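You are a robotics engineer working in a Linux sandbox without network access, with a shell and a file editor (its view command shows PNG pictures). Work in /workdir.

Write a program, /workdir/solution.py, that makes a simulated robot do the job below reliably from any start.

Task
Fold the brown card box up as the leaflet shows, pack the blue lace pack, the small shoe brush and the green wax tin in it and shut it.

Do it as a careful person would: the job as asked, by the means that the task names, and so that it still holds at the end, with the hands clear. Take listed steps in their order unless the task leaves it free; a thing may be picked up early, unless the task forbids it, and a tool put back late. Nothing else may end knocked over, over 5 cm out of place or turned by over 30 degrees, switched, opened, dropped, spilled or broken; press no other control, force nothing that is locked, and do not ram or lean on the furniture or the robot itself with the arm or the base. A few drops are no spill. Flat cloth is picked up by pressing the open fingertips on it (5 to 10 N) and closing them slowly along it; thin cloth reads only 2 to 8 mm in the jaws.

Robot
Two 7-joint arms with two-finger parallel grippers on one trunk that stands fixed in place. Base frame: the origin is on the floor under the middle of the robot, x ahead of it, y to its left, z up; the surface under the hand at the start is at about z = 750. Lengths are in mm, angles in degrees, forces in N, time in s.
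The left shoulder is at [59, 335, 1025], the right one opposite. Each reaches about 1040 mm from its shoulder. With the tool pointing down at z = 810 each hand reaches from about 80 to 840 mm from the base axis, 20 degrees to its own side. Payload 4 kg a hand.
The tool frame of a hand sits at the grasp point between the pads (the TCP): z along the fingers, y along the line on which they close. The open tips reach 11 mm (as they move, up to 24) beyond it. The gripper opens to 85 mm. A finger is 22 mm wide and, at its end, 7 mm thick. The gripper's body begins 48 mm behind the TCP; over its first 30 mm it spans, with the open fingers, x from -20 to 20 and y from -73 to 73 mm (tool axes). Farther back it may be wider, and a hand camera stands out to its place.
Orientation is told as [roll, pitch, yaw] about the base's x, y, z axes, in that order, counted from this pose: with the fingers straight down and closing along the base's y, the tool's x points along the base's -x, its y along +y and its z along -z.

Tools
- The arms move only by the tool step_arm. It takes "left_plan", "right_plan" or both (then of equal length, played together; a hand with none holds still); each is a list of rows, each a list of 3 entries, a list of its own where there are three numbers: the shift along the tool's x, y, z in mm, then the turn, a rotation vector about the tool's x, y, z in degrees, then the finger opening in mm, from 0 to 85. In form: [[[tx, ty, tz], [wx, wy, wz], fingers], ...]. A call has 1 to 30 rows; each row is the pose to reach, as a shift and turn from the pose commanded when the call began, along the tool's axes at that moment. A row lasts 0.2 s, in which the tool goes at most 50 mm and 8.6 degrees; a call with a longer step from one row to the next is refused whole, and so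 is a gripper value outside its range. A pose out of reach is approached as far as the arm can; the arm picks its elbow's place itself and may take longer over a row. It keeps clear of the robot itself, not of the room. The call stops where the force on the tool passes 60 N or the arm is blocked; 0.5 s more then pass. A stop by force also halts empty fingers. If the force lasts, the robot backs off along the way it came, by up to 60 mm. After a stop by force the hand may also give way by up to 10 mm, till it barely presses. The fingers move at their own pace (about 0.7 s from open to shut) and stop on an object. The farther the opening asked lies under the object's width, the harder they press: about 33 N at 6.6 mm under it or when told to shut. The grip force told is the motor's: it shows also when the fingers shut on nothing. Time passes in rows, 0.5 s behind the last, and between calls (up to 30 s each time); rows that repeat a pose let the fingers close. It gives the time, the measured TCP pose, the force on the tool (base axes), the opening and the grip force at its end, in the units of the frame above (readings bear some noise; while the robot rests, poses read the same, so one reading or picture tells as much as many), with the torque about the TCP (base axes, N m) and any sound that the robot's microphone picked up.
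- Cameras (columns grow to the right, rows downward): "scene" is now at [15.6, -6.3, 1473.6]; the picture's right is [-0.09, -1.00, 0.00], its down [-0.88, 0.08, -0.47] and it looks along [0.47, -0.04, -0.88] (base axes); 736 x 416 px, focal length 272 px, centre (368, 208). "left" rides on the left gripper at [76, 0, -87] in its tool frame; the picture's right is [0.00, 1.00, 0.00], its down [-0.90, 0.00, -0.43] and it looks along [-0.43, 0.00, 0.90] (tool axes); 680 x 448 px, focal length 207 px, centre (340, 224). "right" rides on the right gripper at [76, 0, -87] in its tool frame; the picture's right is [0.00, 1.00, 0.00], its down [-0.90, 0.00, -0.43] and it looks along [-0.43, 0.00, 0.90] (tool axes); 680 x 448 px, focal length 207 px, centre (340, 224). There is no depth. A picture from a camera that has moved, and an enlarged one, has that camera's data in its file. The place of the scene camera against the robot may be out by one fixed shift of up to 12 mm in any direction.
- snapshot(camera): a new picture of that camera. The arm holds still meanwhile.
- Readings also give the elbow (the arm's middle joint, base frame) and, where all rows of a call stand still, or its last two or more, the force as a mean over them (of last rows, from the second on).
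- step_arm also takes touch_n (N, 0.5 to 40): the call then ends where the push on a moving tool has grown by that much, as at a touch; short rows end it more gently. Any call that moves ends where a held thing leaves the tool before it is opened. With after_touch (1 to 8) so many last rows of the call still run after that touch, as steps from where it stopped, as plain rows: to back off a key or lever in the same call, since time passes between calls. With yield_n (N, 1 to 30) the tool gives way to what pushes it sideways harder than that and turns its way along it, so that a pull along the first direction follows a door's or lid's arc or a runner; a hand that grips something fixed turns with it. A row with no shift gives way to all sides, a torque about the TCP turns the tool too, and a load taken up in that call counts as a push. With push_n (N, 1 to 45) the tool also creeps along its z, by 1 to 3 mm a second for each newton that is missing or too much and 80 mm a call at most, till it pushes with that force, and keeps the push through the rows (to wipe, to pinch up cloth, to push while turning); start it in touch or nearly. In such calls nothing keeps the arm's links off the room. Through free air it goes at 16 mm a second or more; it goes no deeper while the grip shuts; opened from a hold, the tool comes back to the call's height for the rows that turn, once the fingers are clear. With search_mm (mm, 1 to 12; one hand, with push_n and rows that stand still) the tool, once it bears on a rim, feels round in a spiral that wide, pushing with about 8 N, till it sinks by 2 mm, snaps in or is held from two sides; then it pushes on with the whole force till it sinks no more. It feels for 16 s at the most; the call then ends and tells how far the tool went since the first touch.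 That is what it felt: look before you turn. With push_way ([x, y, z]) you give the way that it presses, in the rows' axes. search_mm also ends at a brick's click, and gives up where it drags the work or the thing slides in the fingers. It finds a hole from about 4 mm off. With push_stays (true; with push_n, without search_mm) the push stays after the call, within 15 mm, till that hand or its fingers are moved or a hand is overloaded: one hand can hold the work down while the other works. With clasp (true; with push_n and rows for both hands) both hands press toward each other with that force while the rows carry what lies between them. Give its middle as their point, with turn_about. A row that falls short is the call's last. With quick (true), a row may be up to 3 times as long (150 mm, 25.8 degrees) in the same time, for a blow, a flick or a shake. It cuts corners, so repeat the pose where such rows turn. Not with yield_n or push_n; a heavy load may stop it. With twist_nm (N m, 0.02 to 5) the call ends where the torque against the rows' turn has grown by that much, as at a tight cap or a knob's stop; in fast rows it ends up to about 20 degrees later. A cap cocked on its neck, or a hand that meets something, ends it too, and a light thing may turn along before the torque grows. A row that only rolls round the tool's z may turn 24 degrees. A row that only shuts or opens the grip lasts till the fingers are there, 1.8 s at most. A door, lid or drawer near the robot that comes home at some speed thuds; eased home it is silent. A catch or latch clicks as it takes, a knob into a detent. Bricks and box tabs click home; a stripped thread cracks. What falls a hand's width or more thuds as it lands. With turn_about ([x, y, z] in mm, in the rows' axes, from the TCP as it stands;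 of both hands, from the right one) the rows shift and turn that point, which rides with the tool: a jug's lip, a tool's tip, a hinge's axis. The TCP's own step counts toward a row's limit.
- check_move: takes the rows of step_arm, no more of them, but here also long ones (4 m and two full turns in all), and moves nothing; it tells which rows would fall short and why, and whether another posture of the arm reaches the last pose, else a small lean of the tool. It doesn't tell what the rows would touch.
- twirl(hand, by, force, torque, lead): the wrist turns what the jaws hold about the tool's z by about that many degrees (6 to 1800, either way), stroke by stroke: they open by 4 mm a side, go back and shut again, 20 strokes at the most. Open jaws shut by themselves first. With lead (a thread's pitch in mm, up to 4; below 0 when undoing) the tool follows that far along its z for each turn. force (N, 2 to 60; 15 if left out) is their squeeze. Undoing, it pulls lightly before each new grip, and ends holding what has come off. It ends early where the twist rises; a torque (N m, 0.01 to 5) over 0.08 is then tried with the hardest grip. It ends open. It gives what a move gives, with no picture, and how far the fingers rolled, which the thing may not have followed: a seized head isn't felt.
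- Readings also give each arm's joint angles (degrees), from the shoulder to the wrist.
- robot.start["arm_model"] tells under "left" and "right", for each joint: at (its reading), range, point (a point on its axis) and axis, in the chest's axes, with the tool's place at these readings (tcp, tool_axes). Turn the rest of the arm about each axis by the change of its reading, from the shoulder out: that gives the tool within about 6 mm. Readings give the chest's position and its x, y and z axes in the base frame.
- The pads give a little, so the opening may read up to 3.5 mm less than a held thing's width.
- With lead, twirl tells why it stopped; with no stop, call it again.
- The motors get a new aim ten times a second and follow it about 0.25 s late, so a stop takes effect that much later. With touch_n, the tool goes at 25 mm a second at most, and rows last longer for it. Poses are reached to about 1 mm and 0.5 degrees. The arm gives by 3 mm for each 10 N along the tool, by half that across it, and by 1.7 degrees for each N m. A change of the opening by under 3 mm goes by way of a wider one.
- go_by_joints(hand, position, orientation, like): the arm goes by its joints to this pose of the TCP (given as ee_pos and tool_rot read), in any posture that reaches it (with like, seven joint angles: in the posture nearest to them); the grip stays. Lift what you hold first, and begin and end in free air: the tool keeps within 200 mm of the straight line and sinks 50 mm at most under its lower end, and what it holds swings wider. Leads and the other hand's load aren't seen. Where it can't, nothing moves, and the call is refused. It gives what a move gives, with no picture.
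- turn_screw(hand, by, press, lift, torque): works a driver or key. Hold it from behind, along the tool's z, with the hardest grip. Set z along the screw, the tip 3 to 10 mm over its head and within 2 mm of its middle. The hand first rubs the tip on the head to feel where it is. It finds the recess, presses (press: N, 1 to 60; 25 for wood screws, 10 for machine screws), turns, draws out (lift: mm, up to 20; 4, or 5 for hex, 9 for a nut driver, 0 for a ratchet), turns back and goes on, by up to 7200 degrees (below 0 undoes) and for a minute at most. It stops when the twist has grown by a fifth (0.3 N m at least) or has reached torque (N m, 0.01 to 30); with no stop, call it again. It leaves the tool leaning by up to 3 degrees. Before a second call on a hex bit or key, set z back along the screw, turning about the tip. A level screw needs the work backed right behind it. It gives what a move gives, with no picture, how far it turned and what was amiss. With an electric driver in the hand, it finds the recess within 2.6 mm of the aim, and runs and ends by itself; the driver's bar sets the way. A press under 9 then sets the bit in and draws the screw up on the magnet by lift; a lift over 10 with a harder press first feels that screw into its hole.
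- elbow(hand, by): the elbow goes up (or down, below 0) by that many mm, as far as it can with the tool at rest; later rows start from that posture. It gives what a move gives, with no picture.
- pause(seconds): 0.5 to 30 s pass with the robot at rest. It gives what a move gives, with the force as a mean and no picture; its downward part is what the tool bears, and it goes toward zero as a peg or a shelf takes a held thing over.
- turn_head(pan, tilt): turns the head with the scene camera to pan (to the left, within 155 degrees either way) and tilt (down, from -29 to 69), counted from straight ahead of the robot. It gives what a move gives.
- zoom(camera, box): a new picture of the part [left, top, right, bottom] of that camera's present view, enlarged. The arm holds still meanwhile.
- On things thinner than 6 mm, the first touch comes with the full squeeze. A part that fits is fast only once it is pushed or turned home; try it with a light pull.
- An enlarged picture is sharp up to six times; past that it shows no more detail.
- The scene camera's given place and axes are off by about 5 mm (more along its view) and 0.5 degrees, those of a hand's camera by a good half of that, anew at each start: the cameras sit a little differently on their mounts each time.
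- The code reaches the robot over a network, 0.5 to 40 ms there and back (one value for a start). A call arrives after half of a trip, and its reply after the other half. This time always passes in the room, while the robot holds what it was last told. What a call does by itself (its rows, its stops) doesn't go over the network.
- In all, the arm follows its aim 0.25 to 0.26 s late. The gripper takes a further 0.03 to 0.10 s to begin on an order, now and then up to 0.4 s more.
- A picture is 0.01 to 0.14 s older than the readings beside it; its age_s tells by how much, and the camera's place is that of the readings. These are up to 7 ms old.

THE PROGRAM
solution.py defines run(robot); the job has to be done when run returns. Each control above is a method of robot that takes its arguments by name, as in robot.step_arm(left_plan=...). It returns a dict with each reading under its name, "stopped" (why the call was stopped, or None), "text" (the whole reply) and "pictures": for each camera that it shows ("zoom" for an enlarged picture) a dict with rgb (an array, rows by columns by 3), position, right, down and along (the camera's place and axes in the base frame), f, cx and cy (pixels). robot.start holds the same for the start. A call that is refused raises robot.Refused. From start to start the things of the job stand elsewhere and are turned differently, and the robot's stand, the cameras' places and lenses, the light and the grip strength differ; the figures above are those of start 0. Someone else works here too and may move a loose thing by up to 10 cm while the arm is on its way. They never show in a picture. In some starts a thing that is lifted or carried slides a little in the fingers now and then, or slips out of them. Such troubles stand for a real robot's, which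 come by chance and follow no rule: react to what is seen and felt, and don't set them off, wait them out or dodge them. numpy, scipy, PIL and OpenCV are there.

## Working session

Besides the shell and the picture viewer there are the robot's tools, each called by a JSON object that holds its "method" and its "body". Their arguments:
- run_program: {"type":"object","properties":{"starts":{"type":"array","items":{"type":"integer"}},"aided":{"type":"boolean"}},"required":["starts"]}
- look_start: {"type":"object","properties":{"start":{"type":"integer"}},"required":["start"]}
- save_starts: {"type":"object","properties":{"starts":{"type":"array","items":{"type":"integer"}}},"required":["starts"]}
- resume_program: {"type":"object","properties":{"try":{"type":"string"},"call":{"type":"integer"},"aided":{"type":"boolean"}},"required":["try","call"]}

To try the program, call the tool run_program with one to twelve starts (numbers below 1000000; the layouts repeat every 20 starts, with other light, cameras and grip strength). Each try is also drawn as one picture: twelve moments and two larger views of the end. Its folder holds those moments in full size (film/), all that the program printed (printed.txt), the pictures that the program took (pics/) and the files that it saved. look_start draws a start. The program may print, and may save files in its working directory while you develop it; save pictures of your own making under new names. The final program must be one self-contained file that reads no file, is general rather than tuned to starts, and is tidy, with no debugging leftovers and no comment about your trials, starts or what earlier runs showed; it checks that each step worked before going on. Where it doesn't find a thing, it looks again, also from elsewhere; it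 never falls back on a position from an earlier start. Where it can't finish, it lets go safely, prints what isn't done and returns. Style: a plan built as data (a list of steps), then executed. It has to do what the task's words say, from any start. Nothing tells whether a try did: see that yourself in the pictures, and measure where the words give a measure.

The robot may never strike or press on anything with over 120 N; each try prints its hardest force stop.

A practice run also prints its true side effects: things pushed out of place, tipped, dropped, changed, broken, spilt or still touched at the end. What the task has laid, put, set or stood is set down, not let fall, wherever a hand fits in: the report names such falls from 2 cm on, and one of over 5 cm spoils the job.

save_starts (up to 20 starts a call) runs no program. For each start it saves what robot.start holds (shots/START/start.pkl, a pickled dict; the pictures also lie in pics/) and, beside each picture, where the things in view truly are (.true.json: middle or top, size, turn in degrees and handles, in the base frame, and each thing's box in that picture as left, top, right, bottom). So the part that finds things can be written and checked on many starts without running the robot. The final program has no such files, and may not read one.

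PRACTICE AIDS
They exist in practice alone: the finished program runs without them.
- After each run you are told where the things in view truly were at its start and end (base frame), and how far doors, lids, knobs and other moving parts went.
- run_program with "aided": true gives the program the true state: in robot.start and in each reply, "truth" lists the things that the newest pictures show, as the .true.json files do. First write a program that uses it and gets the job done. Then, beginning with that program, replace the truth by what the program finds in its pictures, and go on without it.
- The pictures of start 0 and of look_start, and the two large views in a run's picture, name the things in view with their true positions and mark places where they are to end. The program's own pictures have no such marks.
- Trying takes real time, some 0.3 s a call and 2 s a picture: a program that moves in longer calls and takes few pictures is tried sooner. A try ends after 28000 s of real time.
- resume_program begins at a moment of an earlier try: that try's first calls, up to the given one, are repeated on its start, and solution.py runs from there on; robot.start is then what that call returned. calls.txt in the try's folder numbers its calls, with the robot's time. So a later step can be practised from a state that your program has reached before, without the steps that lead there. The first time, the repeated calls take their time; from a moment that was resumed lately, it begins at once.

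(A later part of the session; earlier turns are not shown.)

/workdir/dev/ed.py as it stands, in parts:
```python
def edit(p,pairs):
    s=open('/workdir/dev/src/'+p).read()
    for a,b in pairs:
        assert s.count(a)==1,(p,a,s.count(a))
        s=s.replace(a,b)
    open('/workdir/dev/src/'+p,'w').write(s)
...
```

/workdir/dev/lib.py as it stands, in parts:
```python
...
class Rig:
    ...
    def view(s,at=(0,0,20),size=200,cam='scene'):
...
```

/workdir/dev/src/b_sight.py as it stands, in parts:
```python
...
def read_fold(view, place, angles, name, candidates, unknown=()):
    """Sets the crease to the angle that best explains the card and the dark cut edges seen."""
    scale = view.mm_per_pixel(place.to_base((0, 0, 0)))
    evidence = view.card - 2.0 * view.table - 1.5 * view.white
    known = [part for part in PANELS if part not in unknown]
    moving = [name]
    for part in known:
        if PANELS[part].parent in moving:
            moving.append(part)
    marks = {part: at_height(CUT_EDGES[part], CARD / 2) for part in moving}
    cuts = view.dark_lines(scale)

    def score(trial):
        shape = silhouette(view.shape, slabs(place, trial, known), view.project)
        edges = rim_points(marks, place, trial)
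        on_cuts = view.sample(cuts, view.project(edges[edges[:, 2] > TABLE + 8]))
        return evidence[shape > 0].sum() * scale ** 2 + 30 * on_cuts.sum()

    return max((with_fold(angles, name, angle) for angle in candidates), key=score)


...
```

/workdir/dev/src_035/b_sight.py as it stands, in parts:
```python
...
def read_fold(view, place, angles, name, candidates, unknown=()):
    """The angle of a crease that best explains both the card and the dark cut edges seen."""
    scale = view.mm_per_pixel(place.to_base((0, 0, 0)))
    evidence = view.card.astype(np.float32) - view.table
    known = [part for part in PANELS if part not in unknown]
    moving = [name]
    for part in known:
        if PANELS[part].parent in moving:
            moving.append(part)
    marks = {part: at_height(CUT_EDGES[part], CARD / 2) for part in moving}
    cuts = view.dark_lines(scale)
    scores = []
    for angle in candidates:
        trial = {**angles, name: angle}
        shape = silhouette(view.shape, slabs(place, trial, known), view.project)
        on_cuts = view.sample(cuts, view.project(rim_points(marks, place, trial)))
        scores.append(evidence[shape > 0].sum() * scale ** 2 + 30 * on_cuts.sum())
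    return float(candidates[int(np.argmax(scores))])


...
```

```bash
cd /workdir/dev; sed -n 1,440p src/e_steps.py
```

```text
# ---------------------------------------------------------------------------------- holds

SLOT_AXES = leaning(-90, 35, 270)
SLOT_LINE = 71.0


def at_slots(b, z, width):
    """The right hand with the lower corners of its pads over the two slots."""
    return pose((0, b, z), SLOT_AXES, width, fingertip(max(width, 58), x=-11))


def leave_slots(job, hand):
    loose = job.aimed(hand).opened(66)
    job.go(**{hand: [loose, loose.backed(1), loose.backed(1), loose.backed(6).shifted(z=8)]},
           step=4)
    job.go(**{hand: loose.backed(20).shifted(z=40)})


def grip_slots(job):
    """The right hand pinches the strip of floor between the slots, to lift the blank by it."""
    for nudge in (0, 1.5, -1.5):
        for _ in range(3):
            job.hover('right', at_slots(SLOT_LINE, 60, 72))
            fit = fit_box([job.eyes.snapshot('right')], job.box, job.folds)
            if fit.agreement > 0.75 and fit.place.distance(job.box) < 8:
                job.box = fit.place
                break
            job.park('right')
            job.look()
        b = SLOT_LINE + nudge
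        job.hover('right', at_slots(b, 8, 72))
        job.go(right=at_slots(b, -4, 72), step=2, touch=3)
        job.go(right=[at_slots(b, 0, width) for width in (68, 63, 58, 50)], rest=3)
        if 56 < job.arms.width('right') < 61:
            job.go(right=at_slots(b, 0.8, 50))
            job.hold('right', 'slots', leave_slots, least_width=54)
            return
        leave_slots(job, 'right')
    raise Trouble('the fingers do not catch in the slots')


def at_side(angle, width, out=0.0):
    """The right hand across the far side, near its crease."""
    c, s = cos_sin(angle)
    rising = vec(c, 0, s)
    body = math.cos(math.radians(25)) * rising - math.sin(math.radians(25)) * Y
    return pose(vec(86.5, -35, 1.5) + 15 * rising + out * body, pointing(-body, Y), width)


def leave_side(job, hand):
    held = job.aimed(hand)
    job.go(**{hand: [held.opened(10), held.opened(20), held.opened(20).backed(80)]})


def grip_side(job):
    job.take_stance(RIGHT_FOR_SIDES)
    job.hover('right', [at_side(82, 34, out=90), at_side(82, 34, out=55)])
    job.go(right=at_side(82, 34), step=20, rest=1)
    job.go(right=[at_side(82, width) for width in (24, 14, 0)], rest=2)
    job.hold('right', 'side', leave_side, least_width=1.5)
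    if not 1.5 < job.arms.width('right') < 6:
        raise Trouble('the far side is not between the fingers')


def at_wall(width, z=12.0):
    """The left hand across the finished front wall."""
    return pose((-6, 73.3, z), leaning(180), width)


def leave_wall(job, hand):
    loose = job.aimed(hand).opened(28)
    job.go(**{hand: [loose, loose, loose.backed(75)]}, step=25)


def grip_wall(job):
    job.take_stance(LEFT_FOR_WALLS)
    job.hover('left', at_wall(30, z=67))
    job.go(left=[at_wall(30), at_wall(18), at_wall(0)], step=20, rest=2)
    job.hold('left', 'wall', leave_wall, least_width=6)
    if not 6 < job.arms.width('left') < 14:
        raise Trouble('the front wall is not between the fingers')


def leave_floor(job, hand):
    job.go(**{hand: [job.aimed(hand).shifted(z=z) for z in (13, 105)]})


def press_floor(job, hand):
    """A hand holds the box down on its floor with shut fingers."""
    b, axes = (-35, SLOT_AXES) if hand == 'right' else (50, leaning(0, 15, 90))

    def over(gap):
        return bearing_on(vec(0, b, CARD), UP, axes, gap)

    job.release(hand)
    job.hover(hand, [over(90), over(14), over(4)])
    job.go(**{hand: over(-10 if hand == 'right' else -12)}, step=4)
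    job.hold(hand, 'floor', leave_floor)
    if job.arms.force(hand)[2] < 8:
        raise Trouble('the fingers do not bear on the floor')


GRIPS = {'slots': ('right', grip_slots, 6), 'side': ('right', grip_side, 0),
         'wall': ('left', grip_wall, 0)}


def bring_box(job, goal, grip, near_enough=6):
    """Takes hold of the box in the given way, unless it is held so, and brings it to the goal."""
    hand, take, lift = GRIPS[grip]
    if job.holding(hand) != grip:
        job.release(hand)
        take(job)
    if job.box.distance(goal) < near_enough and abs(job.box.turn_to(goal)) < near_enough / 3:
        return
    held = at_wall(0) if grip == 'wall' else job.aimed(hand)
    way = [held.shifted(z=lift).in_base(place).in_frame(goal)
           for place in [job.box] + job.clearest_path(goal)]
    job.arms.go(goal, **{hand: way + [held]}, step=18, turn=3.5)
    job.box = goal
    job.look()
    if job.box.distance(goal) > 12 or abs(job.box.turn_to(goal)) > 5:
        raise Trouble('the box did not follow the hand')


def keep_in_place(job, goal, grip):
    """Looks at the box, and brings it back if it has got far from where there is room to work."""
    job.park(*HANDS)
    job.look()
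    if job.box.distance(goal) > 25 or abs(job.box.turn_to(goal)) > 9:
        bring_box(job, goal, grip)
        job.park(*HANDS)
        job.look()


# ---------------------------------------------------------------------------------- surveying

def survey(job):
    """Finds the blank, the leaflet and the loose things."""
    job.arms.swing('right', pose((420, -380, 190), leaning(-90, 10, 270)).in_base(ROOM),
                   RIGHT_FOR_SIDES.joints)
    job.stances['right'] = RIGHT_FOR_SIDES
    job.arms.swing('left', lookout(20).in_base(ROOM), (0, 20, -15, 95, 5, 68, 150))
    job.stances['left'] = LEFT_FOR_SIDES
    job.eyes.face_table()
    job.leaflet = leaflet_foot(job.eyes.overview)
    job.box = find_blank(job)
    job.see_loose_things()


def lookout(yaw):
    """Where the left hand hides nothing from the scene camera."""
    return pose((400, 350, 250), leaning(yaw))


def find_blank(job):
    """Searches the table for the flat blank, with the scene camera and then with a hand's."""
    for post in (None, (380, -120, 260), (420, 40, 260)):
        if post:
            job.arms.go(ROOM, right=pose(post, leaning(0), 85))
        view = job.eyes.snapshot('right' if post else 'scene')
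        guess = search_box(view, FLAT, Place(420, -70, 0), 240, range(-90, 91, 4))
        if not post:
            view = job.eyes.zoom_on_box(guess, FLAT, margin=40)
        fit = fit_box([view], guess, FLAT, cameras=[view.camera], reaches=(25, 14, 7, 3))
        if fit.agreement > 0.7:
            return fit.place
    raise Trouble('the blank is not to be seen')


def calibrate(job):
    """Learns how the cameras sit, from pictures of the blank with the hand turned both ways."""
    eyes = job.eyes
    job.park('right')
    job.box = find_blank(job)
    job.park('right')
    views = [eyes.zoom_on_box(job.box, FLAT)]
    x, y = min(job.box.x, 470), job.box.y - 70
    for way in ([(30, 0)], [(0, -90), (-30, -180)]):
        job.arms.go(ROOM, right=[pose((x + ahead, y, 190), leaning(yaw), 85) for ahead, yaw in way],
                    step=45, rest=1)
        views.append(eyes.snapshot('right'))
    job.hover('right', at_slots(SLOT_LINE, 60, 72))
    views.append(eyes.snapshot('right'))
    before, after = (fit_box([view], job.box, FLAT)
                     for view in (views[0], eyes.zoom_on_box(job.box, FLAT)))
    if after.agreement < 0.6 or after.place.distance(before.place) > 3:
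        raise Trouble('the blank has moved')
    fit = fit_box(views, job.box, FLAT, cameras=[eyes.cameras['scene'], eyes.cameras['right']],
                  reaches=(25, 14, 7, 3, 2))
    if fit.agreement < 0.75:
        raise Trouble('the cameras do not agree')
    job.box = fit.place
    job.leaflet = leaflet_foot(eyes.overview)


# ---------------------------------------------------------------------------------- sides and ears

def sides_place(job, raising=None):
    """Room for the work on the sides, or for the hand that gets under one of them."""
    return job.work_place(ahead={FAR: 215, NEAR: 168, None: 180}[raising], beside=250)


def ramp(s, lean, skew):
    """Axes of the left hand with its fingers' narrow face as a ramp under a side, and its foot."""
    (c, sine), (ck, sk) = cos_sin(lean), cos_sin(skew)
    face = vec(-s * c, 0, sine)
    return pointing(-vec(s * sine * ck, sk, c * ck), s * face), (11 * s, 0, SHUT_TIP[2])


def raise_side(job, s):
    """The right hand tips the blank so that the left gets under a side's rim and raises it."""
    job.park('left')
    bring_box(job, sides_place(job, s), 'slots')
    held = job.aimed('right')
    lean = 27
    axes, foot = ramp(s, lean, 32 if s == FAR else 8)
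    pivot = vec(-s * (88 if job.folds[SIDE[-s]] >= 12 else 134.5), 0, 0)
    full_tip = math.degrees(math.asin(33 / (145 + abs(pivot[0]))))

    def under(angle, tip=0.0, out=0.0):
        (c, sine), (cr, sr) = cos_sin(angle), cos_sin(max(angle, 90 - lean))
        point = vec(s * (86.5 + 1.5 * sine + 48 * c - 18 * cr + out), 52,
                    1.5 - 1.5 * c + 48 * sine - 18 * sr)
        return pose(pivot + turned(Y, -s * tip) @ (point - pivot), axes, 0, foot)

    job.go(left=under(0, full_tip, out=20).shifted(b=60, z=90),
           right=held.swung(Y, -s * full_tip, pivot))
    job.hover('left', under(0, full_tip, out=16).shifted(z=30))
    job.go(left=[under(0, full_tip, out=14), under(0, full_tip, out=2)], step=20, rest=1)
    angles = (4, 8, 12, 16, 20, 25, 30, 35, 40, 45, 52, 60, 68, 76, 84, 92, 100)
    tips = np.interp(angles, (0, 38), (full_tip, 0))
    job.go(left=[under(angle, tip, out=-3) for angle, tip in zip(angles, tips)],
           right=[held.swung(Y, -s * tip, pivot).shifted(z=-6 * min(1, angle / 45))
                  for angle, tip in zip(angles, tips)], rest=4)
    job.go(left=[under(80), under(60), under(45), under(45, out=18),
                 under(45, out=28).shifted(b=40, z=90)], step=25)
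    job.go(left=LEFT_FOR_SIDES.waiting, right=held, step=45)


def side_raised(job, s):
    job.park('left')
    job.look({SIDE[s]: (0, 60)})
    job.expect(12, SIDE[s])


def over_bend(job, s):
    """The left hand lays a side far over the floor and holds it there, so that it takes a set."""
    axes, _ = ramp(s, 20, 30) if s == FAR else ramp(s, 18, 12)

    def on(angle, gap=0.0):
        c, sine = cos_sin(angle)
        radius = np.interp(angle, (90, 135), (22, 34))
        point = vec(s * (86.5 + radius * c), 38 if s == FAR else 30, 1.5 + radius * sine)
        return bearing_on(point, vec(s * sine, 0, -c), axes, gap + CARD / 2)

    job.hover('left', [on(90, 44).shifted(b=40, z=90), on(90, 40).shifted(z=25)])
    job.go(left=on(90, 38))
    job.go(left=[on(angle) for angle in (90, *np.linspace(100, 165, 9))], step=12)
    job.arms.pause(6)
    job.go(left=[*map(on, (140, 120, 105, 90)), on(90, 14), on(90, 20).shifted(z=80)], step=20)
    job.go(left=pose((0, 130, 110), leaning()))


def stand_sides(job):
    if job.holding('right') == 'slots':
        bring_box(job, sides_place(job), 'slots')
    keep_in_place(job, sides_place(job), 'slots')
    press_floor(job, 'right')
    for s in (FAR, NEAR):
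        if job.folds[SIDE[s]] < 77:
            over_bend(job, s)


def sides_stand(job):
    job.park(*HANDS)
    job.look({**dict.fromkeys(SIDE.values(), (40, 110)), **dict.fromkeys(EAR.values(), (-56, 10))})
    job.expect(77, *SIDE.values())


def fold_ear(job, hand, s, end):
    """A hand sweeps an ear in, well past square, since it springs back by half.

    The fingers rise as they go, which keeps the ear's tip from digging into the card below.
    """
    c, sine = cos_sin(88)
    rising, inward, onward = vec(s * c, 0, sine), vec(-s * sine, 0, c), end * Y
    axes = leaning(0 if end == FRONT else -5, 8, 40 * end)

    def on(angle, gap=0.0):
        c, sine = cos_sin(angle)
        point = (vec(s * 86.5, 74 * end, 1.5) + np.interp(angle, (0, 90), (12, 32)) * rising
                 + (43 if end == FRONT else 38) * (c * onward + sine * inward))
        return bearing_on(point, sine * onward - c * inward, axes, gap + CARD / 2)

    start = min(-20, job.folds[EAR[s, end]] - 2)
    job.hover(hand, on(start, 14).shifted(z=80))
    job.go(**{hand: on(start, 12)})
    job.go_gently(12, **{hand: [on(angle) for angle in np.linspace(start, 160, 15)]})
    job.arms.pause(2)
    job.go(**{hand: [*map(on, np.linspace(140, 62, 5)), on(62, 4).shifted(z=70),
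                     pose((0, 130 * end, 105), axes)]})


def fold_ears(job, end):
    worker, holder = ('left', 'right') if end == FRONT else ('right', 'left')
    keep_in_place(job, sides_place(job), 'side')
    press_floor(job, holder)
    job.go(**{worker: pose((0, 140 * end, 130), leaning(0 if end == FRONT else -30))}, step=45)
    for s in (NEAR, FAR):
        if job.folds[EAR[s, end]] < 70:
            fold_ear(job, worker, s, end)


def ears_in(job, end):
    job.park(*HANDS)
    job.look({EAR[s, end]: (-56, 120) for s in (NEAR, FAR)})
    job.expect(70, EAR[NEAR, end], EAR[FAR, end])


# ---------------------------------------------------------------------------------- the walls

def under_end(end, length, angle, a=0.0, out=0.0):
    """Shut fingers, leaning outward, under the rim of a strip that turns about a wall's crease."""
    (c, s), (cr, sr) = cos_sin(angle), cos_sin(max(angle, 50))
    point = (a, end * (76.5 + 1.5 * s + length * c - 16 * cr + out),
             1.5 - 1.5 * c + length * s - 16 * sr)
    return pose(point, leaning(180, 40, 90 * end), 0, (0, 6.5 * end, SHUT_TIP[2]))


def rolling(angle, a, width=None):
    """One finger behind the upright front wall, the other on the inner wall as it comes over."""
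    lean = np.interp(angle, (0, 60, 110, 150), (35, 27, 20, 0))
    (c, s), (ct, st) = cos_sin(angle), cos_sin(min(97, 0.85 * angle))
    radius = np.interp(angle, (60, 120), (33, 42))
    b, z = vec(76.5, 49.3) + 7 * vec(-st, ct) + radius * vec(-s, c) + 1.5 * vec(c, s)
    thickness = 6.5 * np.clip((80 + lean - angle) / 20, 0, 1)
    if width is None:
        width = min(52, (80 - b) / cos_sin(lean)[0] - thickness)
    return pose((a, b, z), leaning(180, lean, 90), width,
                fingertip(width, y=width / 2 + thickness))


def pinching(gap, width, lean=0.0, z=8.0):
    """The outer finger on the front wall's foot and the inner one a gap away."""
    return pose((0, 78, z), leaning(180, lean, 90), width, fingertip(gap, y=-gap / 2))


def raise_front(job):
    """The right hand lifts the box by its far side, and the left raises the front strip."""
    def lifted(angle):
        return 23 * max(0, 1 - angle / 20)

    def holding(angle):
        share = lifted(angle) / 23
        return (at_side(89 - 5 * share, 0).swung(X, 4.2 * share, vec(0, -306, 0))
                .shifted(z=6 * share - 4))

    def room(a):
        beside = [abs(point[0] - a) for point in map(job.box.from_base, job.loose_points())
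                  if point[1] < 250]
        return min([35] + beside)

    a = max((50, 20, -10, -40), key=room)
    job.hover('left', under_end(FRONT, 105, 0, a, out=40).shifted(z=110))
    job.go(left=[under_end(FRONT, 105, 0, a, out=25).shifted(z=60),
                 under_end(FRONT, 105, 0, a, out=18).shifted(z=23)], right=holding(0), step=15)
    angles = (0, 4, 8, 12, 16, 20, 25, 30, 38, 46, 54, 62, 70, 78)
    job.go(left=[under_end(FRONT, 105, angle, a).shifted(z=lifted(angle)) for angle in angles],
           right=[holding(angle) for angle in angles])


def start_roll(job):
    """With the strip upright, the fingers part and bend it inward over the wall's top."""
    job.go(left=[rolling(0, 30, width=20)] + [rolling(angle, 20) for angle in (10, 20, 30)])
    job.go(left=[rolling(angle, 10) for angle in range(40, 91, 10)])


def catch_roll(job):
    """Takes a strip that is already rolled, and may have sprung back, between the fingers."""
    def beside(b):
        return pose((0, b, 25), leaning(180, 50, 90), 60, fingertip(60, y=-30))

    job.hover('left', beside(135).shifted(z=60))
    job.go(left=[beside(135), beside(80), rolling(90, 0)], step=15)


def finish_roll(job):
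    """Rolls the inner wall down and pinches it upright; rocking frees its tabs from the floor."""
    arms = job.arms
    job.go(left=[rolling(angle, 0) for angle in (100, 110, 120, 130, 140, 146, 152)])
    for gap in (26, 22, 18, 14, 10):
        job.go(left=pinching(max(gap, arms.width('left') - 5), gap - 5), rest=1)
    for _ in range(3):
        for lean in (4, 8, 12, 0):
            job.go(left=pinching(arms.width('left'), 0, lean), rest=1)
        if arms.width('left') < 10.5:
            break
    job.go(left=pinching(10, 26), rest=2)
    job.go(left=pinching(10, 26, z=75), step=20)


def press_tabs(job):
    """Presses on the wall's top; if only one tab clicks into its slot, over each of them too."""
    for a in (0, 40, -40):
        above = pose((a, 71.5, 66), leaning(180))
        job.go(left=above, rest=3)
        job.go(left=above.shifted(z=-27), step=4, rest=2)
        job.go(left=above, step=15)
        if job.arms.clicks != 1:
            return


def build_front(job):
    job.take_stance(LEFT_FOR_WALLS)
    job.park(*HANDS)
    job.look()
    bring_box(job, sides_place(job), 'side', near_enough=25)
    opening = (raise_front, start_roll) if job.folds['front wall'] < 20 else (catch_roll,)
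    for stage in (*opening, finish_roll, press_tabs):
        stage(job)


def front_locked(job):
    job.park(*HANDS)
    if job.arms.clicks < 2:
        job.look({'front wall': (0, 100), 'wall top': (0, 90), 'inner wall': (0, 110)})
        raise Trouble('the tabs did not click')
    job.folds.update({'front wall': 90, 'wall top': 87, 'inner wall': 93,
                      **dict.fromkeys([*SIDE.values(), EAR[FAR, FRONT], EAR[NEAR, FRONT]], 90)})
    job.look()


def lid_place(job, s=FAR):
    """Room for the work on the lid; the near wing is reached better with the box farther off."""
    if s == NEAR:
        return job.work_place(105, 135, (-130, -70), x_most=480, yaw=4)
    return job.work_place(157, 135, (-130, -70))
```

```bash
cd /workdir/dev; sed -n 441,860p src/e_steps.py
```

```text
def raise_back(job):
    """The left hand tips the box by its front wall, and the right raises the back wall and lid."""
    def holding(angle):
        share = max(0, 1 - angle / 12)
        return at_wall(0).swung(X, -5.5 * share, vec(0, 78, 0)).shifted(z=5 * share - 4)

    def under(angle, out=0.0):
        return under_end(BACK, 229, angle, out=out).shifted(z=23 * max(0, 1 - angle / 12))

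    job.park('right')
    bring_box(job, lid_place(job), 'wall')
    job.take_stance(RIGHT_FOR_LID)
    job.hover('right', under(0, out=25).shifted(z=67))
    job.go(left=holding(0), right=[under(0, out=25).shifted(z=37), under(0, out=20)], step=20)
    angles = (0, 3, 6, 9, 12, 16, 22, 30, 40, 50, 60, 70, 80, 88, 96, 104)
    job.go(left=[holding(angle) for angle in angles], right=[under(angle) for angle in angles],
           step=45)
    job.arms.pause(2)
    job.go(right=[*map(under, (90, 75, 60, 48)), under(48, out=25),
                  under(48, out=25).shifted(z=70)])
    job.folds['lid'] = 3.0


def back_raised(job):
    job.park('right')
    job.look({'back wall': (0, 90)})
    job.expect(25, 'back wall')


# ---------------------------------------------------------------------------------- wings and flap

def lid_frame(lid):
    """The lid's crease, the way up along it and its inward normal, given both angles behind it."""
    (c, s), (cl, sl) = cos_sin(lid[0]), cos_sin(lid[0] + lid[1])
    return vec(0, -76.5 - 47.7 * c, 1.5 + 47.7 * s), vec(0, -cl, sl), vec(0, sl, cl)


def lid_at_rest(job):
    return vec(job.folds['back wall'], job.folds['lid'])


def wing_crease(s, lid):
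    """A point on a wing's crease, or with s = 0 the flap's; the ways out, in and along it."""
    hinge, up, inward = lid_frame(lid)
    if s:
        return hinge + 82.5 * s * X + 103 * up, s * X, inward, up
    return hinge + 30 * X + 143.1 * up, up, inward, X


def forking(s, lid, angle, width, out=0.0):
    """The right hand with a wing or the flap between its fingers."""
    crease, outward, inward, along = wing_crease(s, lid)
    (c, sine), (ct, st) = cos_sin(angle), cos_sin(12 if s else 74)
    rim = c * outward + sine * inward
    body = ct * along + st * rim
    return pose(crease + (23 if s else 16) * rim + out * body,
                pointing(-body, s * rim if s else along), width, fingertip(width))


def squeezing(s, lid, angle, out=0.0, back=0.0):
    """One finger behind the lid, the other on the wing, round the outside of their crease."""
    crease, outward, inward, along = wing_crease(s, lid)
    c, sine = cos_sin(angle)
    across, ahead = 28 * c + 1.5 * sine, 28 * sine - 1.5 * c
    body = math.cos(math.radians(18)) * along + math.sin(math.radians(18)) * outward
    on_wing = crease + across * outward + ahead * inward
    on_lid = crease + min(-14, across) * outward - 1.5 * inward
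    on_lid += along * ((on_wing - on_lid) @ body) / (along @ body)
    gap = np.linalg.norm(on_wing - on_lid)
    side = np.cross(on_lid - on_wing, body)
    open_way = (across - min(-14, across)) * inward - (ahead + 1.5) * outward
    return pose((on_wing + on_lid) / 2 + out * body - back * inward,
                pointing(-body, -s * np.sign(side @ open_way) * side), gap,
                fingertip(gap, x=-11 * s))


def bend_in(job, s):
    """Takes a wing or the flap between the fingers and turns it in past square."""
    rest = lid_at_rest(job)
    raised = vec(74, 6) if s else vec(24, 0)

    def lid(share):
        return rest + min(1, share) * (raised - rest)

    job.hover('right', forking(s, rest, 0, 70, out=100 if s else 60))
    job.go(right=forking(s, rest, 0, 70), step=25)
    job.go(right=[forking(s, rest, 0, width) for width in (50, 30, 15, 0)], rest=1)
    if not 1.5 < job.arms.width('right') < 6:
        raise Trouble('the card is not between the fingers')
    job.go(right=[forking(s, lid(angle / 60), angle, 0) for angle in range(7, 106, 7)], rest=3)
    job.go(right=[forking(s, lid((angle - 56) / 49), angle, 0) for angle in range(98, 55, -7)])
    job.go(right=[forking(s, rest, 56, width) for width in (12, 24)], rest=1)
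    job.go(right=forking(s, rest, 56, 24, out=95 if s else 50))
    job.folds[WING[s] if s else 'flap'] = 52.0


def squeeze_wing(job, s):
    """Squeezes a bent wing flat onto the raised lid, so that it stays square."""
    rest, raised = lid_at_rest(job), vec(88, 6)
    rising = [rest + share * (raised - rest) for share in np.linspace(0, 1, 6)]
    start = min(65, job.folds[WING[s]] - 17)
    job.hover('right', squeezing(s, rest, start, out=100, back=25))
    job.go(right=squeezing(s, rest, start, back=25))
    job.go(right=[squeezing(s, lid, start) for lid in rising], step=20)
    for angles in (np.linspace(start, 80, 6), (90, 100, 110), (122, 134, 145, 157, 165, 150)):
        job.go(right=[squeezing(s, raised, angle) for angle in angles])
    job.go(right=[squeezing(s, raised, 158), squeezing(s, raised, 168).opened(0)])
    job.arms.pause(1)
    job.go(right=[squeezing(s, raised, angle) for angle in (150, 135, 120, 105, 90, 80)])
    job.go(right=[squeezing(s, lid, 80) for lid in rising[-2::-1]]
           + [squeezing(s, rest, 80, back=12), squeezing(s, rest, 80, out=100, back=12)])


def hold_for_lid(job, s):
    job.park('right')
    job.look()
    bring_box(job, lid_place(job, s), 'wall', near_enough=12)
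    job.go(left=at_wall(0, z=5))


def fold_wing(job, s):
    hold_for_lid(job, s)
    if job.folds[WING[s]] < 30:
        bend_in(job, s)
    squeeze_wing(job, s)


def wing_in(job, s):
    job.park('right')
    job.look({WING[s]: (-30 if job.folds[WING[s]] < 30 else 30, 130)})
    job.expect(86 if s == FAR else 88, WING[s])


def fold_flap(job):
    hold_for_lid(job, FAR)
    bend_in(job, 0)


def flap_in(job):
    job.park('right')
    job.look({'flap': (-30, 120)})
    job.expect(35, 'flap')


# ---------------------------------------------------------------------------------- packing

def over_item(item, place, bottom, width):
    """The left hand round an item whose underside is at that height."""
    return pose((place.x, place.y, bottom + 9), leaning(place.yaw), width, fingertip(item.width))


def grip_yaw(job, item, place):
    """Across a long item; for the tin, the way that leaves the fingers most room."""
    if item is not TIN:
        return 180 + wrap(place.yaw, 180)
    others = np.vstack([job.box.to_base(at_height(RIMS['floor'][0], 0)),
                        at_height(job.leaflet, TABLE), *job.loose_points(but=item)])

    def room(yaw):
        fingers = place._replace(yaw=yaw).to_base([(0, -45, 0), (0, 45, 0)])
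        return min(40, np.linalg.norm(others[:, None] - fingers, axis=2).min())

    return max((180, 160, 200, 135, 225, 110, 250, 90), key=room)


def seek(job, item):
    """Where an item lies and on what height: first by the scene camera, then by the hand's."""
    job.arms.go(ROOM, left=lookout(180), step=45)
    job.look()
    job.see_loose_things()
    if item in job.loose:
        return job.loose[item], 0.0
    packed = job.see_packed(item)
    if item in packed:
        return Place(*job.box.to_base((*packed[item][:2], 0))[:2],
                     job.box.yaw + packed[item].yaw), CARD
    for post in ((330, 260, 230), (520, 260, 230), (job.box.x - 60, job.box.y + 130, 230)):
        job.arms.go(ROOM, left=pose(post, leaning(180), 85), step=45)
        score, place = find_item(job.eyes.snapshot('left'), item, 0, *TABLE_AREA)
        if score > item.sure:
            return place, 0.0
    raise Trouble(f'the {item.name} is not to be seen')


def pick_up(job, item):
    """Grips the item where it lies; returns that place and the height of its underside."""
    arms = job.arms
    place, ground = seek(job, item)
    opening = item.width + (14 if ground else 26)
    for _ in range(3):
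        place = place._replace(yaw=grip_yaw(job, item, place))
        arms.go(ROOM, left=over_item(item, place, 100, opening), step=45, rest=1)
        arms.settle('left')
        centre = vec(place.x, place.y)
        reach = 25 if ground else 125
        score, seen = find_item(job.eyes.snapshot('left'), item, ground,
                                centre - reach, centre + reach)
        if score < (0.25 if ground else 0.7 * item.sure):
            raise Trouble(f'the {item.name} is no longer there')
        moved, place = seen.distance(place) > 15, seen._replace(
            yaw=place.yaw + (0 if item is TIN else wrap(seen.yaw - place.yaw, 180)))
        if not moved:
            break
    arms.go(ROOM, left=over_item(item, place, 55 if ground else 30, opening))
    if arms.go(ROOM, left=over_item(item, place, ground, opening), step=5, touch=6):
        raise Trouble(f'the fingers met something on the way down to the {item.name}')
    arms.go(ROOM, left=[over_item(item, place, ground, width) for width in (item.width + 8, 0)],
            rest=2)
    if all(abs(arms.width('left') - size + 1) > 4 for size in (item.width, item.height)):
        raise Trouble(f'the {item.name} is not between the fingers')
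    arms.least_width['left'] = arms.width('left') - 5
    return place, ground


def set_down(job, item, place, ground):
    """Lowers the held item till it touches; lets go only if that is on the ground meant."""
    arms = job.arms
    arms.go(ROOM, left=over_item(item, place, ground - 4, 0), step=5, touch=5)
    now = arms.aim['left'].in_frame(ROOM)
    if now.point[2] - over_item(item, place, ground, 0).point[2] > 11:
        return False
    del arms.least_width['left']
    loose = now.opened(arms.width('left') + 10)
    arms.go(ROOM, left=loose, rest=2)
    arms.go(ROOM, left=[loose.shifted(z=25), loose.shifted(z=110)], step=25)
    return True


def pack(job, item):
    """Carries an item low to the box, lifts it over the front wall and sets it down inside."""
    job.take_stance(LEFT_FOR_WALLS)
    job.park('right')
    job.release('left')
    source, ground = pick_up(job, item)

    def beside_box(b):
        return Place(*job.box.to_base((item.spot.x, b, 0))[:2], 180 + job.box.yaw)

    def held(place, bottom):
        return over_item(item, place, bottom, 0)

    spot = beside_box(item.spot.y)
    clear = source._replace(x=min(source.x, job.leaflet_at(spot.y, source.y + 60) - 90))
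    if job.box.sees(source).y > 135:
        way = [held(source, 30), held(clear, 30), held(beside_box(135), 30),
               held(beside_box(125), 64), held(spot, 64)]
    else:
        way = [held(source, 64), held(clear, 64), held(spot, 64)]
    job.arms.go(ROOM, left=way)
    if not set_down(job, item, spot, CARD):
        job.arms.go(ROOM, left=way[::-1])
        set_down(job, item, source, ground)
        raise Trouble(f'the {item.name} met something on the way into the box')


def lies_well(item, place):
    """Clear of where the wings and the flap come in, and of the other things' spots."""
    a, b, _ = place.to_base(at_height(footprint(item), 0)).T
    inside = np.abs(a).max() < 78 and -66 < b.min() and b.max() < 58
    return inside and (item is ITEMS[-1] or place.distance(item.spot) < 14)


def packed(job, *items):
    job.arms.go(ROOM, left=lookout(180), step=45)
    job.look()
    seen = job.see_packed(*items)
    for item in items:
        if item not in seen or not lies_well(item, seen[item]):
            raise Trouble(f'the {item.name} does not lie in its place in the box')


# ---------------------------------------------------------------------------------- shutting

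def behind_lid(angle, radius, gap=0.0):
    """The right hand's upper finger on the lid's outside; the lower backs the back wall."""
    wall = min(90, angle - 5)
    hinge, up, inward = lid_frame((wall, angle - wall))
    point = hinge + radius * up - 1.5 * inward
    run = point[1] + 78
    lean = 55 if run < 30 or radius > 46 else math.degrees(math.acos(min(1, run / 54)))
    axes = leaning(180, lean, 270)
    bulge = (vec((0, 0, 0), (0, -6.5, 0), (0, -13, -8)) @ axes.T @ inward).max()
    return pose(point - (gap + bulge) * inward, axes, 54, fingertip(54, y=-27))


def on_wall_top(z):
    return pose((0, 73.5, 51 + z), leaning(180, 45, 90), 0, (0, -6.5, SHUT_TIP[2]))


def on_flap(angle, fold, radius=20, gap=0.0):
    """The left hand's lower finger on the flap's outside."""
    hinge, up, inward = lid_frame((90, angle - 90))
    c, s = cos_sin(fold)
    point = (hinge + 143.1 * up + radius * (c * up + s * inward)
             + (1.5 + gap) * (s * up - c * inward))
    return pose(point, leaning(180, 40, 90), 27, fingertip(27, y=-13.5))


def on_lid(angle, lean=12, width=44):
    """The left hand's upper finger on top of the lid."""
    hinge, up, inward = lid_frame((90, angle - 90))
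    return pose(hinge + 126 * up - 1.5 * inward, leaning(180, lean, 90), width,
                fingertip(width, y=width / 2))


def bring_lid_over(job):
    """While the left hand holds the box down, the right brings the lid over and the wings in."""
    rest = min(110, lid_at_rest(job).sum() + 1)
    job.hover('right', [behind_lid(rest, 175, gap=40), behind_lid(rest, 122, gap=12)])
    job.hover('left', [on_wall_top(50), on_wall_top(8)])
    job.go(left=on_wall_top(-8), step=4)
    if job.arms.force('left')[2] < 5:
        raise Trouble('the fingers do not bear on the front wall')
    job.go(right=[behind_lid(angle, 122) for angle in np.linspace(rest + 5, 120, 13)])
    job.go(right=[behind_lid(120, radius) for radius in (100, 80, 60, 42)], step=20)
    job.go_gently(9, right=[behind_lid(angle, 42) for angle in (126, 132, 138, 144)])


def tuck_flap(job):
    """The left hand turns the flap in past square and leads it down behind the front wall."""
    job.go(left=[on_wall_top(3), on_wall_top(14).backed(40), on_flap(144, 40, radius=60, gap=30),
                 on_flap(144, 48, gap=14)])
    course = [*zip(np.linspace(144, 152, 8), np.linspace(53, 118, 8)),
              *((angle, 118) for angle in (156, 160, 163, 166, 169))]
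    for part in (course[:8], course[8:]):
        job.go_gently(12, left=[on_flap(angle, fold) for angle, fold in part],
                      right=[behind_lid(angle, 42) for angle, _ in part])
    job.go(left=[on_lid(169, lean, width)
                 for lean, width in ((34, 28), (26, 32), (18, 38), (12, 44))])


def cover_lid(job):
    """Both hands come down on a lid that is nearly shut."""
    job.hover('right', [behind_lid(165, 42).backed(distance) for distance in (90, 10)])
    job.hover('left', [on_lid(169).shifted(z=z) for z in (80, 30)])


def press_lid(job):
    angles = (172, 175, 178, 180)
    job.go_gently(15, left=[on_lid(angle) for angle in angles],
                  right=[behind_lid(angle - 1, 42) for angle in angles])
    job.arms.pause(4)
    job.go(right=[job.aimed('right').backed(distance) for distance in (5, 12, 90)], step=12)
    job.go(left=[on_lid(180).shifted(z=z) for z in (3, 10, 60)], step=8)


def shut(job):
    keep_in_place(job, lid_place(job), 'wall')
    job.take_stance(LEFT_FOR_LID)
    opening = (bring_lid_over, tuck_flap) if lid_at_rest(job).sum() < 155 else (cover_lid,)
    for stage in (*opening, press_lid):
        stage(job)


def stays_shut(job):
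    job.park(*HANDS)
    job.arms.pause(3)
    job.look({'lid': (0, 100), 'flap': (40, 100)})
    if lid_at_rest(job).sum() < 174:
        raise Trouble('the lid stands open')


# ---------------------------------------------------------------------------------- the plan

Step = namedtuple('Step', 'name act check arguments')
TRIES = 4


def make_plan():
    plan = [Step('find the blank and the things', survey, None, ()),
            Step('align the cameras', calibrate, None, ())]
    plan += [Step(f'raise the {SIDE[s]}', raise_side, side_raised, (s,)) for s in (FAR, NEAR)]
    plan += [Step('stand the sides upright', stand_sides, sides_stand, ()),
             Step('fold the front ears in', fold_ears, ears_in, (FRONT,)),
             Step('fold the back ears in', fold_ears, ears_in, (BACK,)),
             Step('roll the front wall over into its slots', build_front, front_locked, ()),
             Step('raise the back wall', raise_back, back_raised, ())]
    plan += [Step(f'fold the {WING[s]} in', fold_wing, wing_in, (s,)) for s in (FAR, NEAR)]
    plan += [Step('fold the flap in', fold_flap, flap_in, ())]
    plan += [Step(f'pack the {item.name}', pack, packed, (item,)) for item in ITEMS]
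    plan += [Step('shut the lid', shut, stays_shut, ())]
    return plan


def attempt(job, step, action):
    """Tells whether the action went well; if not, the hands let go and draw back."""
    try:
        action(job, *step.arguments)
        return True
    except Trouble as trouble:
        print(f'Trying to {step.name}: {trouble}.')
    try:
        job.let_go()
    except Trouble as trouble:
        print(f'Drawing the hands back: {trouble}.')
    return False


def carry_out(job, step):
    """Tries a step until it has worked, which its check decides if it has one."""
    for _ in range(TRIES):
        done = attempt(job, step, step.act)
        if attempt(job, step, step.check) if step.check else done:
            return True
    return False


def run(robot):
    job = Job(robot)
    plan = make_plan()
    for index, step in enumerate(plan):
        if not carry_out(job, step):
            print('Not done:', '; '.join(step.name for step in plan[index:]) + '.')
            return
    print('The box is folded, packed and shut.')
```

```bash
cd /workdir/dev; cat debug.py build.sh resume.sh sum.sh ed.py tv.py; cat /tmp/t3.py /tmp/bad.py
```

```text
# ======== development logging only ========
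import sys as _sys, time as _time, traceback as _tb
_log=open('log.txt','w')
_print=print
def log(*a): _print(*a,file=_log,flush=True)
def _f(v,n=0): return '['+' '.join('%.*f'%(n,x) for x in v)+']'
_SH={'back wall':'BW','far side':'SF','near side':'SN','far back ear':'EbF','near back ear':'EbN','far front ear':'EfF','near front ear':'EfN','front wall':'FW','wall top':'WT','inner wall':'IW','lid':'LID','flap':'FL','far wing':'WF','near wing':'WN'}
_TN={k:'brown card box '+{'flap':'lid flap','far wing':'left lid wing','near wing':'right lid wing'}.get(k,k.replace('far','left').replace('near','right')) for k in _SH}
class D: T={}; fresh={}; n=0; job=None; ey=0; fm=0; shots=False
_call=Arms.call
def _c(s,name,**k):
    D.n+=1; t0=s.reading['time']; r=_call(s,name,**k)
    if name=='go_by_joints' and r['time']-t0>9: log('     slow swing:',r['text'][:200].replace('\n',' '))
    if 'truth' in r and r.get('pictures'): D.fresh={t['name']:t for t in r['truth']}; D.T.update(D.fresh)
    if r.get('stopped'): log('     stopped:',r['stopped'][:110])
    for l in re.findall(r'heard: .*',r.get('text','')): log('     '+l)
    if name in('step_arm','go_by_joints'):
        D.ey=max(D.ey,r['left_elbow'][1]); D.fm=max(D.fm,*(np.linalg.norm(r[h+'_wrist_force']) for h in HANDS))
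        b=D.job.box or ROOM; f=_sys._getframe(1)
        while f.f_code.co_name in('play','go','hover','swing','<lambda>'): f=f.f_back
        o=''
        for h in HANDS:
            if h+'_plan' in k or k.get('hand')==h or h in D.job.holds:
                o+=' %s%s F%s w%.1f'%(h[0].upper(),_f(s.measured(h).in_frame(b).tip),_f(s.force(h)@b.axes),s.width(h))
        log('   #%d %s t=%.0f%s e%.0f'%(D.n,f.f_code.co_name,r['time'],o,r['left_elbow'][1]),(_f(r[k['hand']+'_joint angles']) if 'hand' in k else ''))
    return r
Arms.call=_c
def _true_box():
    b=D.fresh.get('brown card box')
    return b and Place(b['centre'][0],b['centre'][1],wrap(b['yaw']-180))
def _state(job,tag,names=()):
    t=_true_box(); A={k:D.fresh[v]['now'] for k,v in _TN.items() if v in D.fresh}
    log('  @%d %s box%s err%s |'%(D.n,tag,_f(job.box),t and _f(job.box.sees(t),1)),' '.join('%s=%.0f/%s'%(_SH[k],job.folds[k],'%.0f'%A[k] if k in A else '?') for k in _SH if k in names or (k in A and abs(A[k]-job.folds[k])>4)))
    import json; json.dump({'box':list(job.box),'folds':job.folds,'true':A,'truebox':t and list(t),'mount':job.eyes.cameras['scene'].mount.tolist(),'names':dict(names),'items':{i.name:D.fresh.get(i.name) for i in ITEMS}},open('look_%03d.json'%D.n,'w'))
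_fit=fit_box
def fit_box(*a,**k):
    D.fit=_fit(*a,**k); c=_sys._getframe(1).f_code.co_name
    if c!='read_box': log('     fit',c,'a%.2f'%D.fit.agreement,_f(D.fit.place,1),_true_box() and _f(D.fit.place.sees(_true_box()),1),*[_f(m.mount,1) for m in k.get('cameras',())])
    return D.fit
_look=Job.look
def _l(job,r=None):
    t=_time.process_time()
    try: _look(job,r)
    finally: _state(job,'look a%.2f %.1fs'%(D.fit.agreement,_time.process_time()-t),r or {})
Job.look=_l
_find=find_item
def find_item(view,item,*a):
    sc,p=_find(view,item,*a); t=D.T.get(item.name)
    log('     item',item.name[:5],'g%d s%.2f'%(a[0],sc),_f(p),t and _f((t['centre'][0]-p.x,t['centre'][1]-p.y,t['centre'][2]-750,wrap(t['yaw']-p.yaw,180)*(item is not TIN)))); return sc,p
Job.find_item=find_item
_co=carry_out
def carry_out(job,step):
    D.job=job; D.ey=D.fm=0; log('==',step.name,'#%d'%D.n); _dump(job,step)
    try: ok=_co(job,step)
    except Exception: log(_tb.format_exc()); raise
    log('== %s: %s t=%.0f elbow %.0f force %.0f'%('ok' if ok else 'FAILED',step.name,job.arms.reading['time'],D.ey,D.fm),'L',_f(job.arms.reading['left_joint angles']),'R',_f(job.arms.reading['right_joint angles'])); return ok
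_print=print
def print(*a,**k):
    if 'file' not in k: log('  !!',*a)
    _print(*a,**k)

_ST={'LEFT_FOR_SIDES':LEFT_FOR_SIDES,'LEFT_FOR_WALLS':LEFT_FOR_WALLS,'LEFT_FOR_LID':LEFT_FOR_LID,'RIGHT_FOR_SIDES':RIGHT_FOR_SIDES,'RIGHT_FOR_LID':RIGHT_FOR_LID}
def _dump(job,step):
    import json
    if not job.box: return
    json.dump({'step':step.name,'n':D.n,'box':list(job.box),'folds':job.folds,'loose':{i.name:list(p) for i,p in job.loose.items()},'leaflet':job.leaflet.tolist(),
      'stances':{h:[k for k,v in _ST.items() if v is st][0] for h,st in job.stances.items()},'holds':{h:[v[0],v[1].__name__] for h,v in job.holds.items()},
      'least':job.arms.least_width,'clicks':job.arms.clicks,'aim':{h:[p.point.tolist(),p.axes.tolist(),float(p.width)] for h,p in job.arms.aim.items()},
      'cams':{k:[c.mount.tolist(),c.green and [float(x) for x in c.green]] for k,c in job.eyes.cameras.items()}},open('state_%03d.json'%D.n,'w'))
def restore(robot,S):
    job=Job(robot); D.job=job; D.n=S['n']; job.box=Place(*S['box']); job.folds=S['folds']; job.loose={i:Place(*S['loose'][i.name]) for i in ITEMS if i.name in S['loose']}
    job.leaflet=np.array(S['leaflet']); job.stances={h:_ST[k] for h,k in S['stances'].items()}; job.holds={h:(v[0],globals()[v[1]]) for h,v in S['holds'].items()}
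    job.arms.least_width=S['least']; job.arms.clicks=S['clicks']; job.arms.aim={h:Pose(np.array(p[0]),np.array(p[1]),p[2]) for h,p in S['aim'].items()}
    for k,(m,g) in S['cams'].items(): job.eyes.cameras[k].mount=np.array(m); job.eyes.cameras[k].green=g and tuple(g)
    job.eyes.overview=job.eyes.snapshot('scene'); return job
def go_on(robot,S,count=99):
    job=restore(robot,S); plan=make_plan(); k=[p.name for p in plan].index(S['step'])
    for step in plan[k:k+count]:
        if not carry_out(job,step): break
    return job
#!/bin/bash
# build.sh [extra files]: solution.py = src/* + extras (debug only)
cd /workdir/dev; cat src/*.py "$@" > ../solution.py; python3 -m py_compile ../solution.py && wc -l ../solution.py
#!/bin/bash
# resume.sh RUNDIR CALL [count] [extra.py]: solution.py that goes on from that step start
cd /workdir/dev; f=$(printf "../runs/%s/state_%03d.json" $1 $2)
{ echo "import json as _j; STATE=_j.loads('''$(cat $f)''')"; echo "def run(robot): go_on(robot,STATE,${3:-99})"; } > /tmp/_res.py; ./build.sh debug.py /tmp/_res.py $4
#!/bin/bash
# sum.sh NNN : troubles and outcome of each start of a batch
cd /workdir/runs; for d in $1_start*; do echo "--- $d $(grep -c '^== ok' $d/log.txt) ok, $(grep -E '^== (ok|FAIL)' $d/log.txt | tail -1 | cut -c1-60) elbow $(grep -oE 'elbow [0-9]+' $d/log.txt | cut -d' ' -f2 | sort -n | tail -1) force $(grep -oE 'force [0-9]+' $d/log.txt | cut -d' ' -f2 | sort -n | tail -1)"; grep -E "!!|Traceback|Error|stopped|heard" $d/log.txt | grep -vE "changed by as much|click, click|is folded" | cut -c1-130 | uniq -c; done
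def edit(p,pairs):
    s=open('/workdir/dev/src/'+p).read()
    for a,b in pairs:
        assert s.count(a)==1,(p,a,s.count(a))
        s=s.replace(a,b)
    open('/workdir/dev/src/'+p,'w').write(s)
def swap(p,start,end,new):
    s=open('/workdir/dev/src/'+p).read(); i=s.index(start); j=s.index(end,i+1)
    open('/workdir/dev/src/'+p,'w').write(s[:i]+new+s[j:])
import sys,time,glob,json,re; sys.path.insert(0,'/workdir/dev')
from vis import load,montage
from PIL import Image
exec(open('/workdir/dev/src/a_geom.py').read()); exec(open('/workdir/dev/src/b_sight.py').read())
def truth(n):
    T={t['name']:t for t in json.load(open('/workdir/shots/%d/pics/000_scene.true.json'%(n%20)))['things']}
    for c in ('left','right'):
        for t in json.load(open('/workdir/shots/%d/pics/000_%s.true.json'%(n%20,c)))['things']: T.setdefault(t['name'],t)
    return T
def truebox(n):
    "least squares over the rounded panel middles"
    T=truth(n); b=T['brown card box']; yaw=wrap(b['yaw']-180)
    M={'':(0,0),' back wall':(0,-100.8),' front wall':(0,100.8),' left side':(110.5,0),' right side':(-110.5,0)}
    P=[(M[k],T['brown card box'+k]['centre'][:2]) for k in M if 'brown card box'+k in T]
    V={' back wall':(0,-76.5),' front wall':(0,76.5),' left side':(86.5,0),' right side':(-86.5,0)}
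    P+=[(V[k],T['brown card box'+k]['pivot'][:2]) for k in V if 'brown card box'+k in T]
    A=at_height(np.array([p[0] for p in P]),0); B=np.array([p[1] for p in P])
    r=least_squares(lambda v:(Place(*v).to_base(A)[:,:2]-B).ravel(),[b['centre'][0],b['centre'][1],yaw]); return Place(*r.x)
def draw(view,rgb,fit,k=2):
    im=cv2.resize(rgb,None,fx=k,fy=k,interpolation=cv2.INTER_CUBIC)
    marks,normals=outline_marks(view,fit.place,fit.angles); px=view.project(rim_points(marks,fit.place,fit.angles)); off=find_edges(view,px,normals,3,2+3/view.mm_per_pixel(fit.place.to_base((0,0,0))))
    for p,o in zip(px,off): cv2.circle(im,tuple(np.round(((p+.5)*k-.5)*16).astype(int).tolist()),20,(255,0,0) if not np.isfinite(o) else (0,255,255) if abs(o)<1 else (255,255,0),-1,cv2.LINE_AA,4)
    return im
def f1(v): return ' '.join('%6.2f'%x for x in v)
import os
def looks(rundir):
    "list of (record, picture file) for each logged look"
    calls=[l.split() for l in open(rundir+'/calls.txt')]
    zc=[int(c[0]) for c in calls if c[3]=='zoom']; zf=sorted(glob.glob(rundir+'/pics/*_zoom.png'),key=lambda f:int(os.path.basename(f).split('_')[0]))
    off=len(zc)-len(zf); M=dict(zip(zc[off:],zf)); out=[]
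    for f in sorted(glob.glob(rundir+'/look_*.json')):
        r=json.load(open(f)); n=int(f[-8:-5]); r['n']=n; r['dir']=rundir
        if n in M: out.append((r,M[n]))
    return out
_G={}
def view_of(r,f,mount=True):
    cam=Camera((9,0.5))
    if r['dir'] not in _G:
        g=sorted(glob.glob(r['dir']+'/pics/*_scene.png')); View(load(g[min(1,len(g)-1)]),cam); _G[r['dir']]=cam.green
    cam.green=_G[r['dir']]
    if mount: cam.mount=np.array(r['mount'])
    p=load(f); return View(p,cam),p['rgb']
def grid(ims,cols,out='/workdir/tmp/m1.png',scale=1):
    h=max(i.shape[0] for i in ims); w=max(i.shape[1] for i in ims); W=np.zeros((h*((len(ims)+cols-1)//cols),w*cols,3),np.uint8)
    for k,i in enumerate(ims):
        if i.ndim==2: i=np.repeat(i[...,None],3,2)
        W[(k//cols)*h:(k//cols)*h+i.shape[0],(k%cols)*w:(k%cols)*w+i.shape[1]]=i
    if scale!=1: W=cv2.resize(W,None,fx=scale,fy=scale,interpolation=cv2.INTER_AREA)
    Image.fromarray(W).save(out)
exec(open('/workdir/dev/tv.py').read())
import sys
from collections import defaultdict
R=defaultdict(list)
for d in sorted(glob.glob('/workdir/runs/037_start*'))[int(sys.argv[1])::2]:
    L=looks(d)
    for i,(r,f) in enumerate(L):
        if not r['names']: continue
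        v,rgb=view_of(r,f); A=dict(r['folds'])
        if 0: A['back wall']+=A['lid']-3; A['lid']=3
        if A['front wall']>80: A['wall top']=87; A['inner wall']=93
        fit=read_box(v,Place(*r['box']),A,r['names'])
        for k in r['names']:
            T=r['true'].get(k)
            if T is None and ('wing' in k or 'flap' in k or 'side' in k):
                for r2,_ in L[i+1:]:
                    if k in r2['names']: break
                    if k in r2['true']: T=r2['true'][k]; break
            if T is not None: R[k].append('%s:%.0f/%.0f/%.0f'%(d[-2:],r['folds'][k],fit.angles[k],T))
for k,v in R.items(): print(k,' '.join(v))
import sys
for l in sys.stdin:
    w=l.split(); name=' '.join(x for x in w if ':' not in x); v=[x for x in w if ':' in x]
    bad=[x for x in v if abs(float(x.split('/')[1])-float(x.split('/')[2]))>(2 if 'wing' in name else 5)]
    if bad: print(name,len(v),' '.join(bad))
```

```bash
cd /workdir/dev; python3 - <<'E'
exec(open('ed.py').read())
edit('b_sight.py',[("evidence = view.card - 2.0 * view.table - 1.5 * view.white","evidence = view.card.astype(np.float32) - view.table")])
E
sed -i "s/        fit=read_box(v,Place(\*r\['box'\]),A,r\['names'\])/        RN={k:((30,130) if 'wing' in k else x) for k,x in r['names'].items()}\n        fit=read_box(v,Place(*r['box']),A,RN)/" /tmp/t3.py
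time (python3 /tmp/t3.py 0 >/tmp/o1 & python3 /tmp/t3.py 1 >/tmp/o2; wait); sort /tmp/o1 /tmp/o2 | python3 /tmp/bad.py; grep wing /tmp/o1 /tmp/o2
```

```text
far side 12 67:86/86/80
far side 12 57:40/38/44
far wing 11 67:6/30/97 67:-4/30/97 67:-2/30/97 67:4/30/97
flap 8 52:96/96/88 56:94/94/88 58:94/94/87 60:90/94/87
flap 15 53:95/95/89 53:95/95/89 53:95/95/89 53:95/95/89 55:90/94/87 57:96/96/88 59:92/96/88 64:94/94/87 70:90/94/88
near side 12 54:92/92/85
near wing 7 56:94/94/91
near wing 7 53:104/104/101 59:104/104/100
/tmp/o1:far wing 52:90/90/91 54:86/86/86 54:66/66/67 54:94/92/93 56:90/90/91 58:92/90/91 60:90/90/91 67:6/30/97 67:-4/30/97 67:-2/30/97 67:4/30/97
/tmp/o1:near wing 52:94/94/92 54:92/92/90 56:80/80/79 56:94/94/91 58:98/98/96 60:78/78/76 60:94/94/92
/tmp/o2:far wing 53:90/90/91 55:94/94/94 57:90/90/92 59:90/90/91 64:90/90/91 70:90/90/91
/tmp/o2:near wing 53:84/84/83 53:104/104/101 55:92/92/90 57:102/102/100 59:104/104/100 64:94/94/92 70:92/92/90
real	0m44.628s
user	1m19.814s
sys	0m0.187s
```

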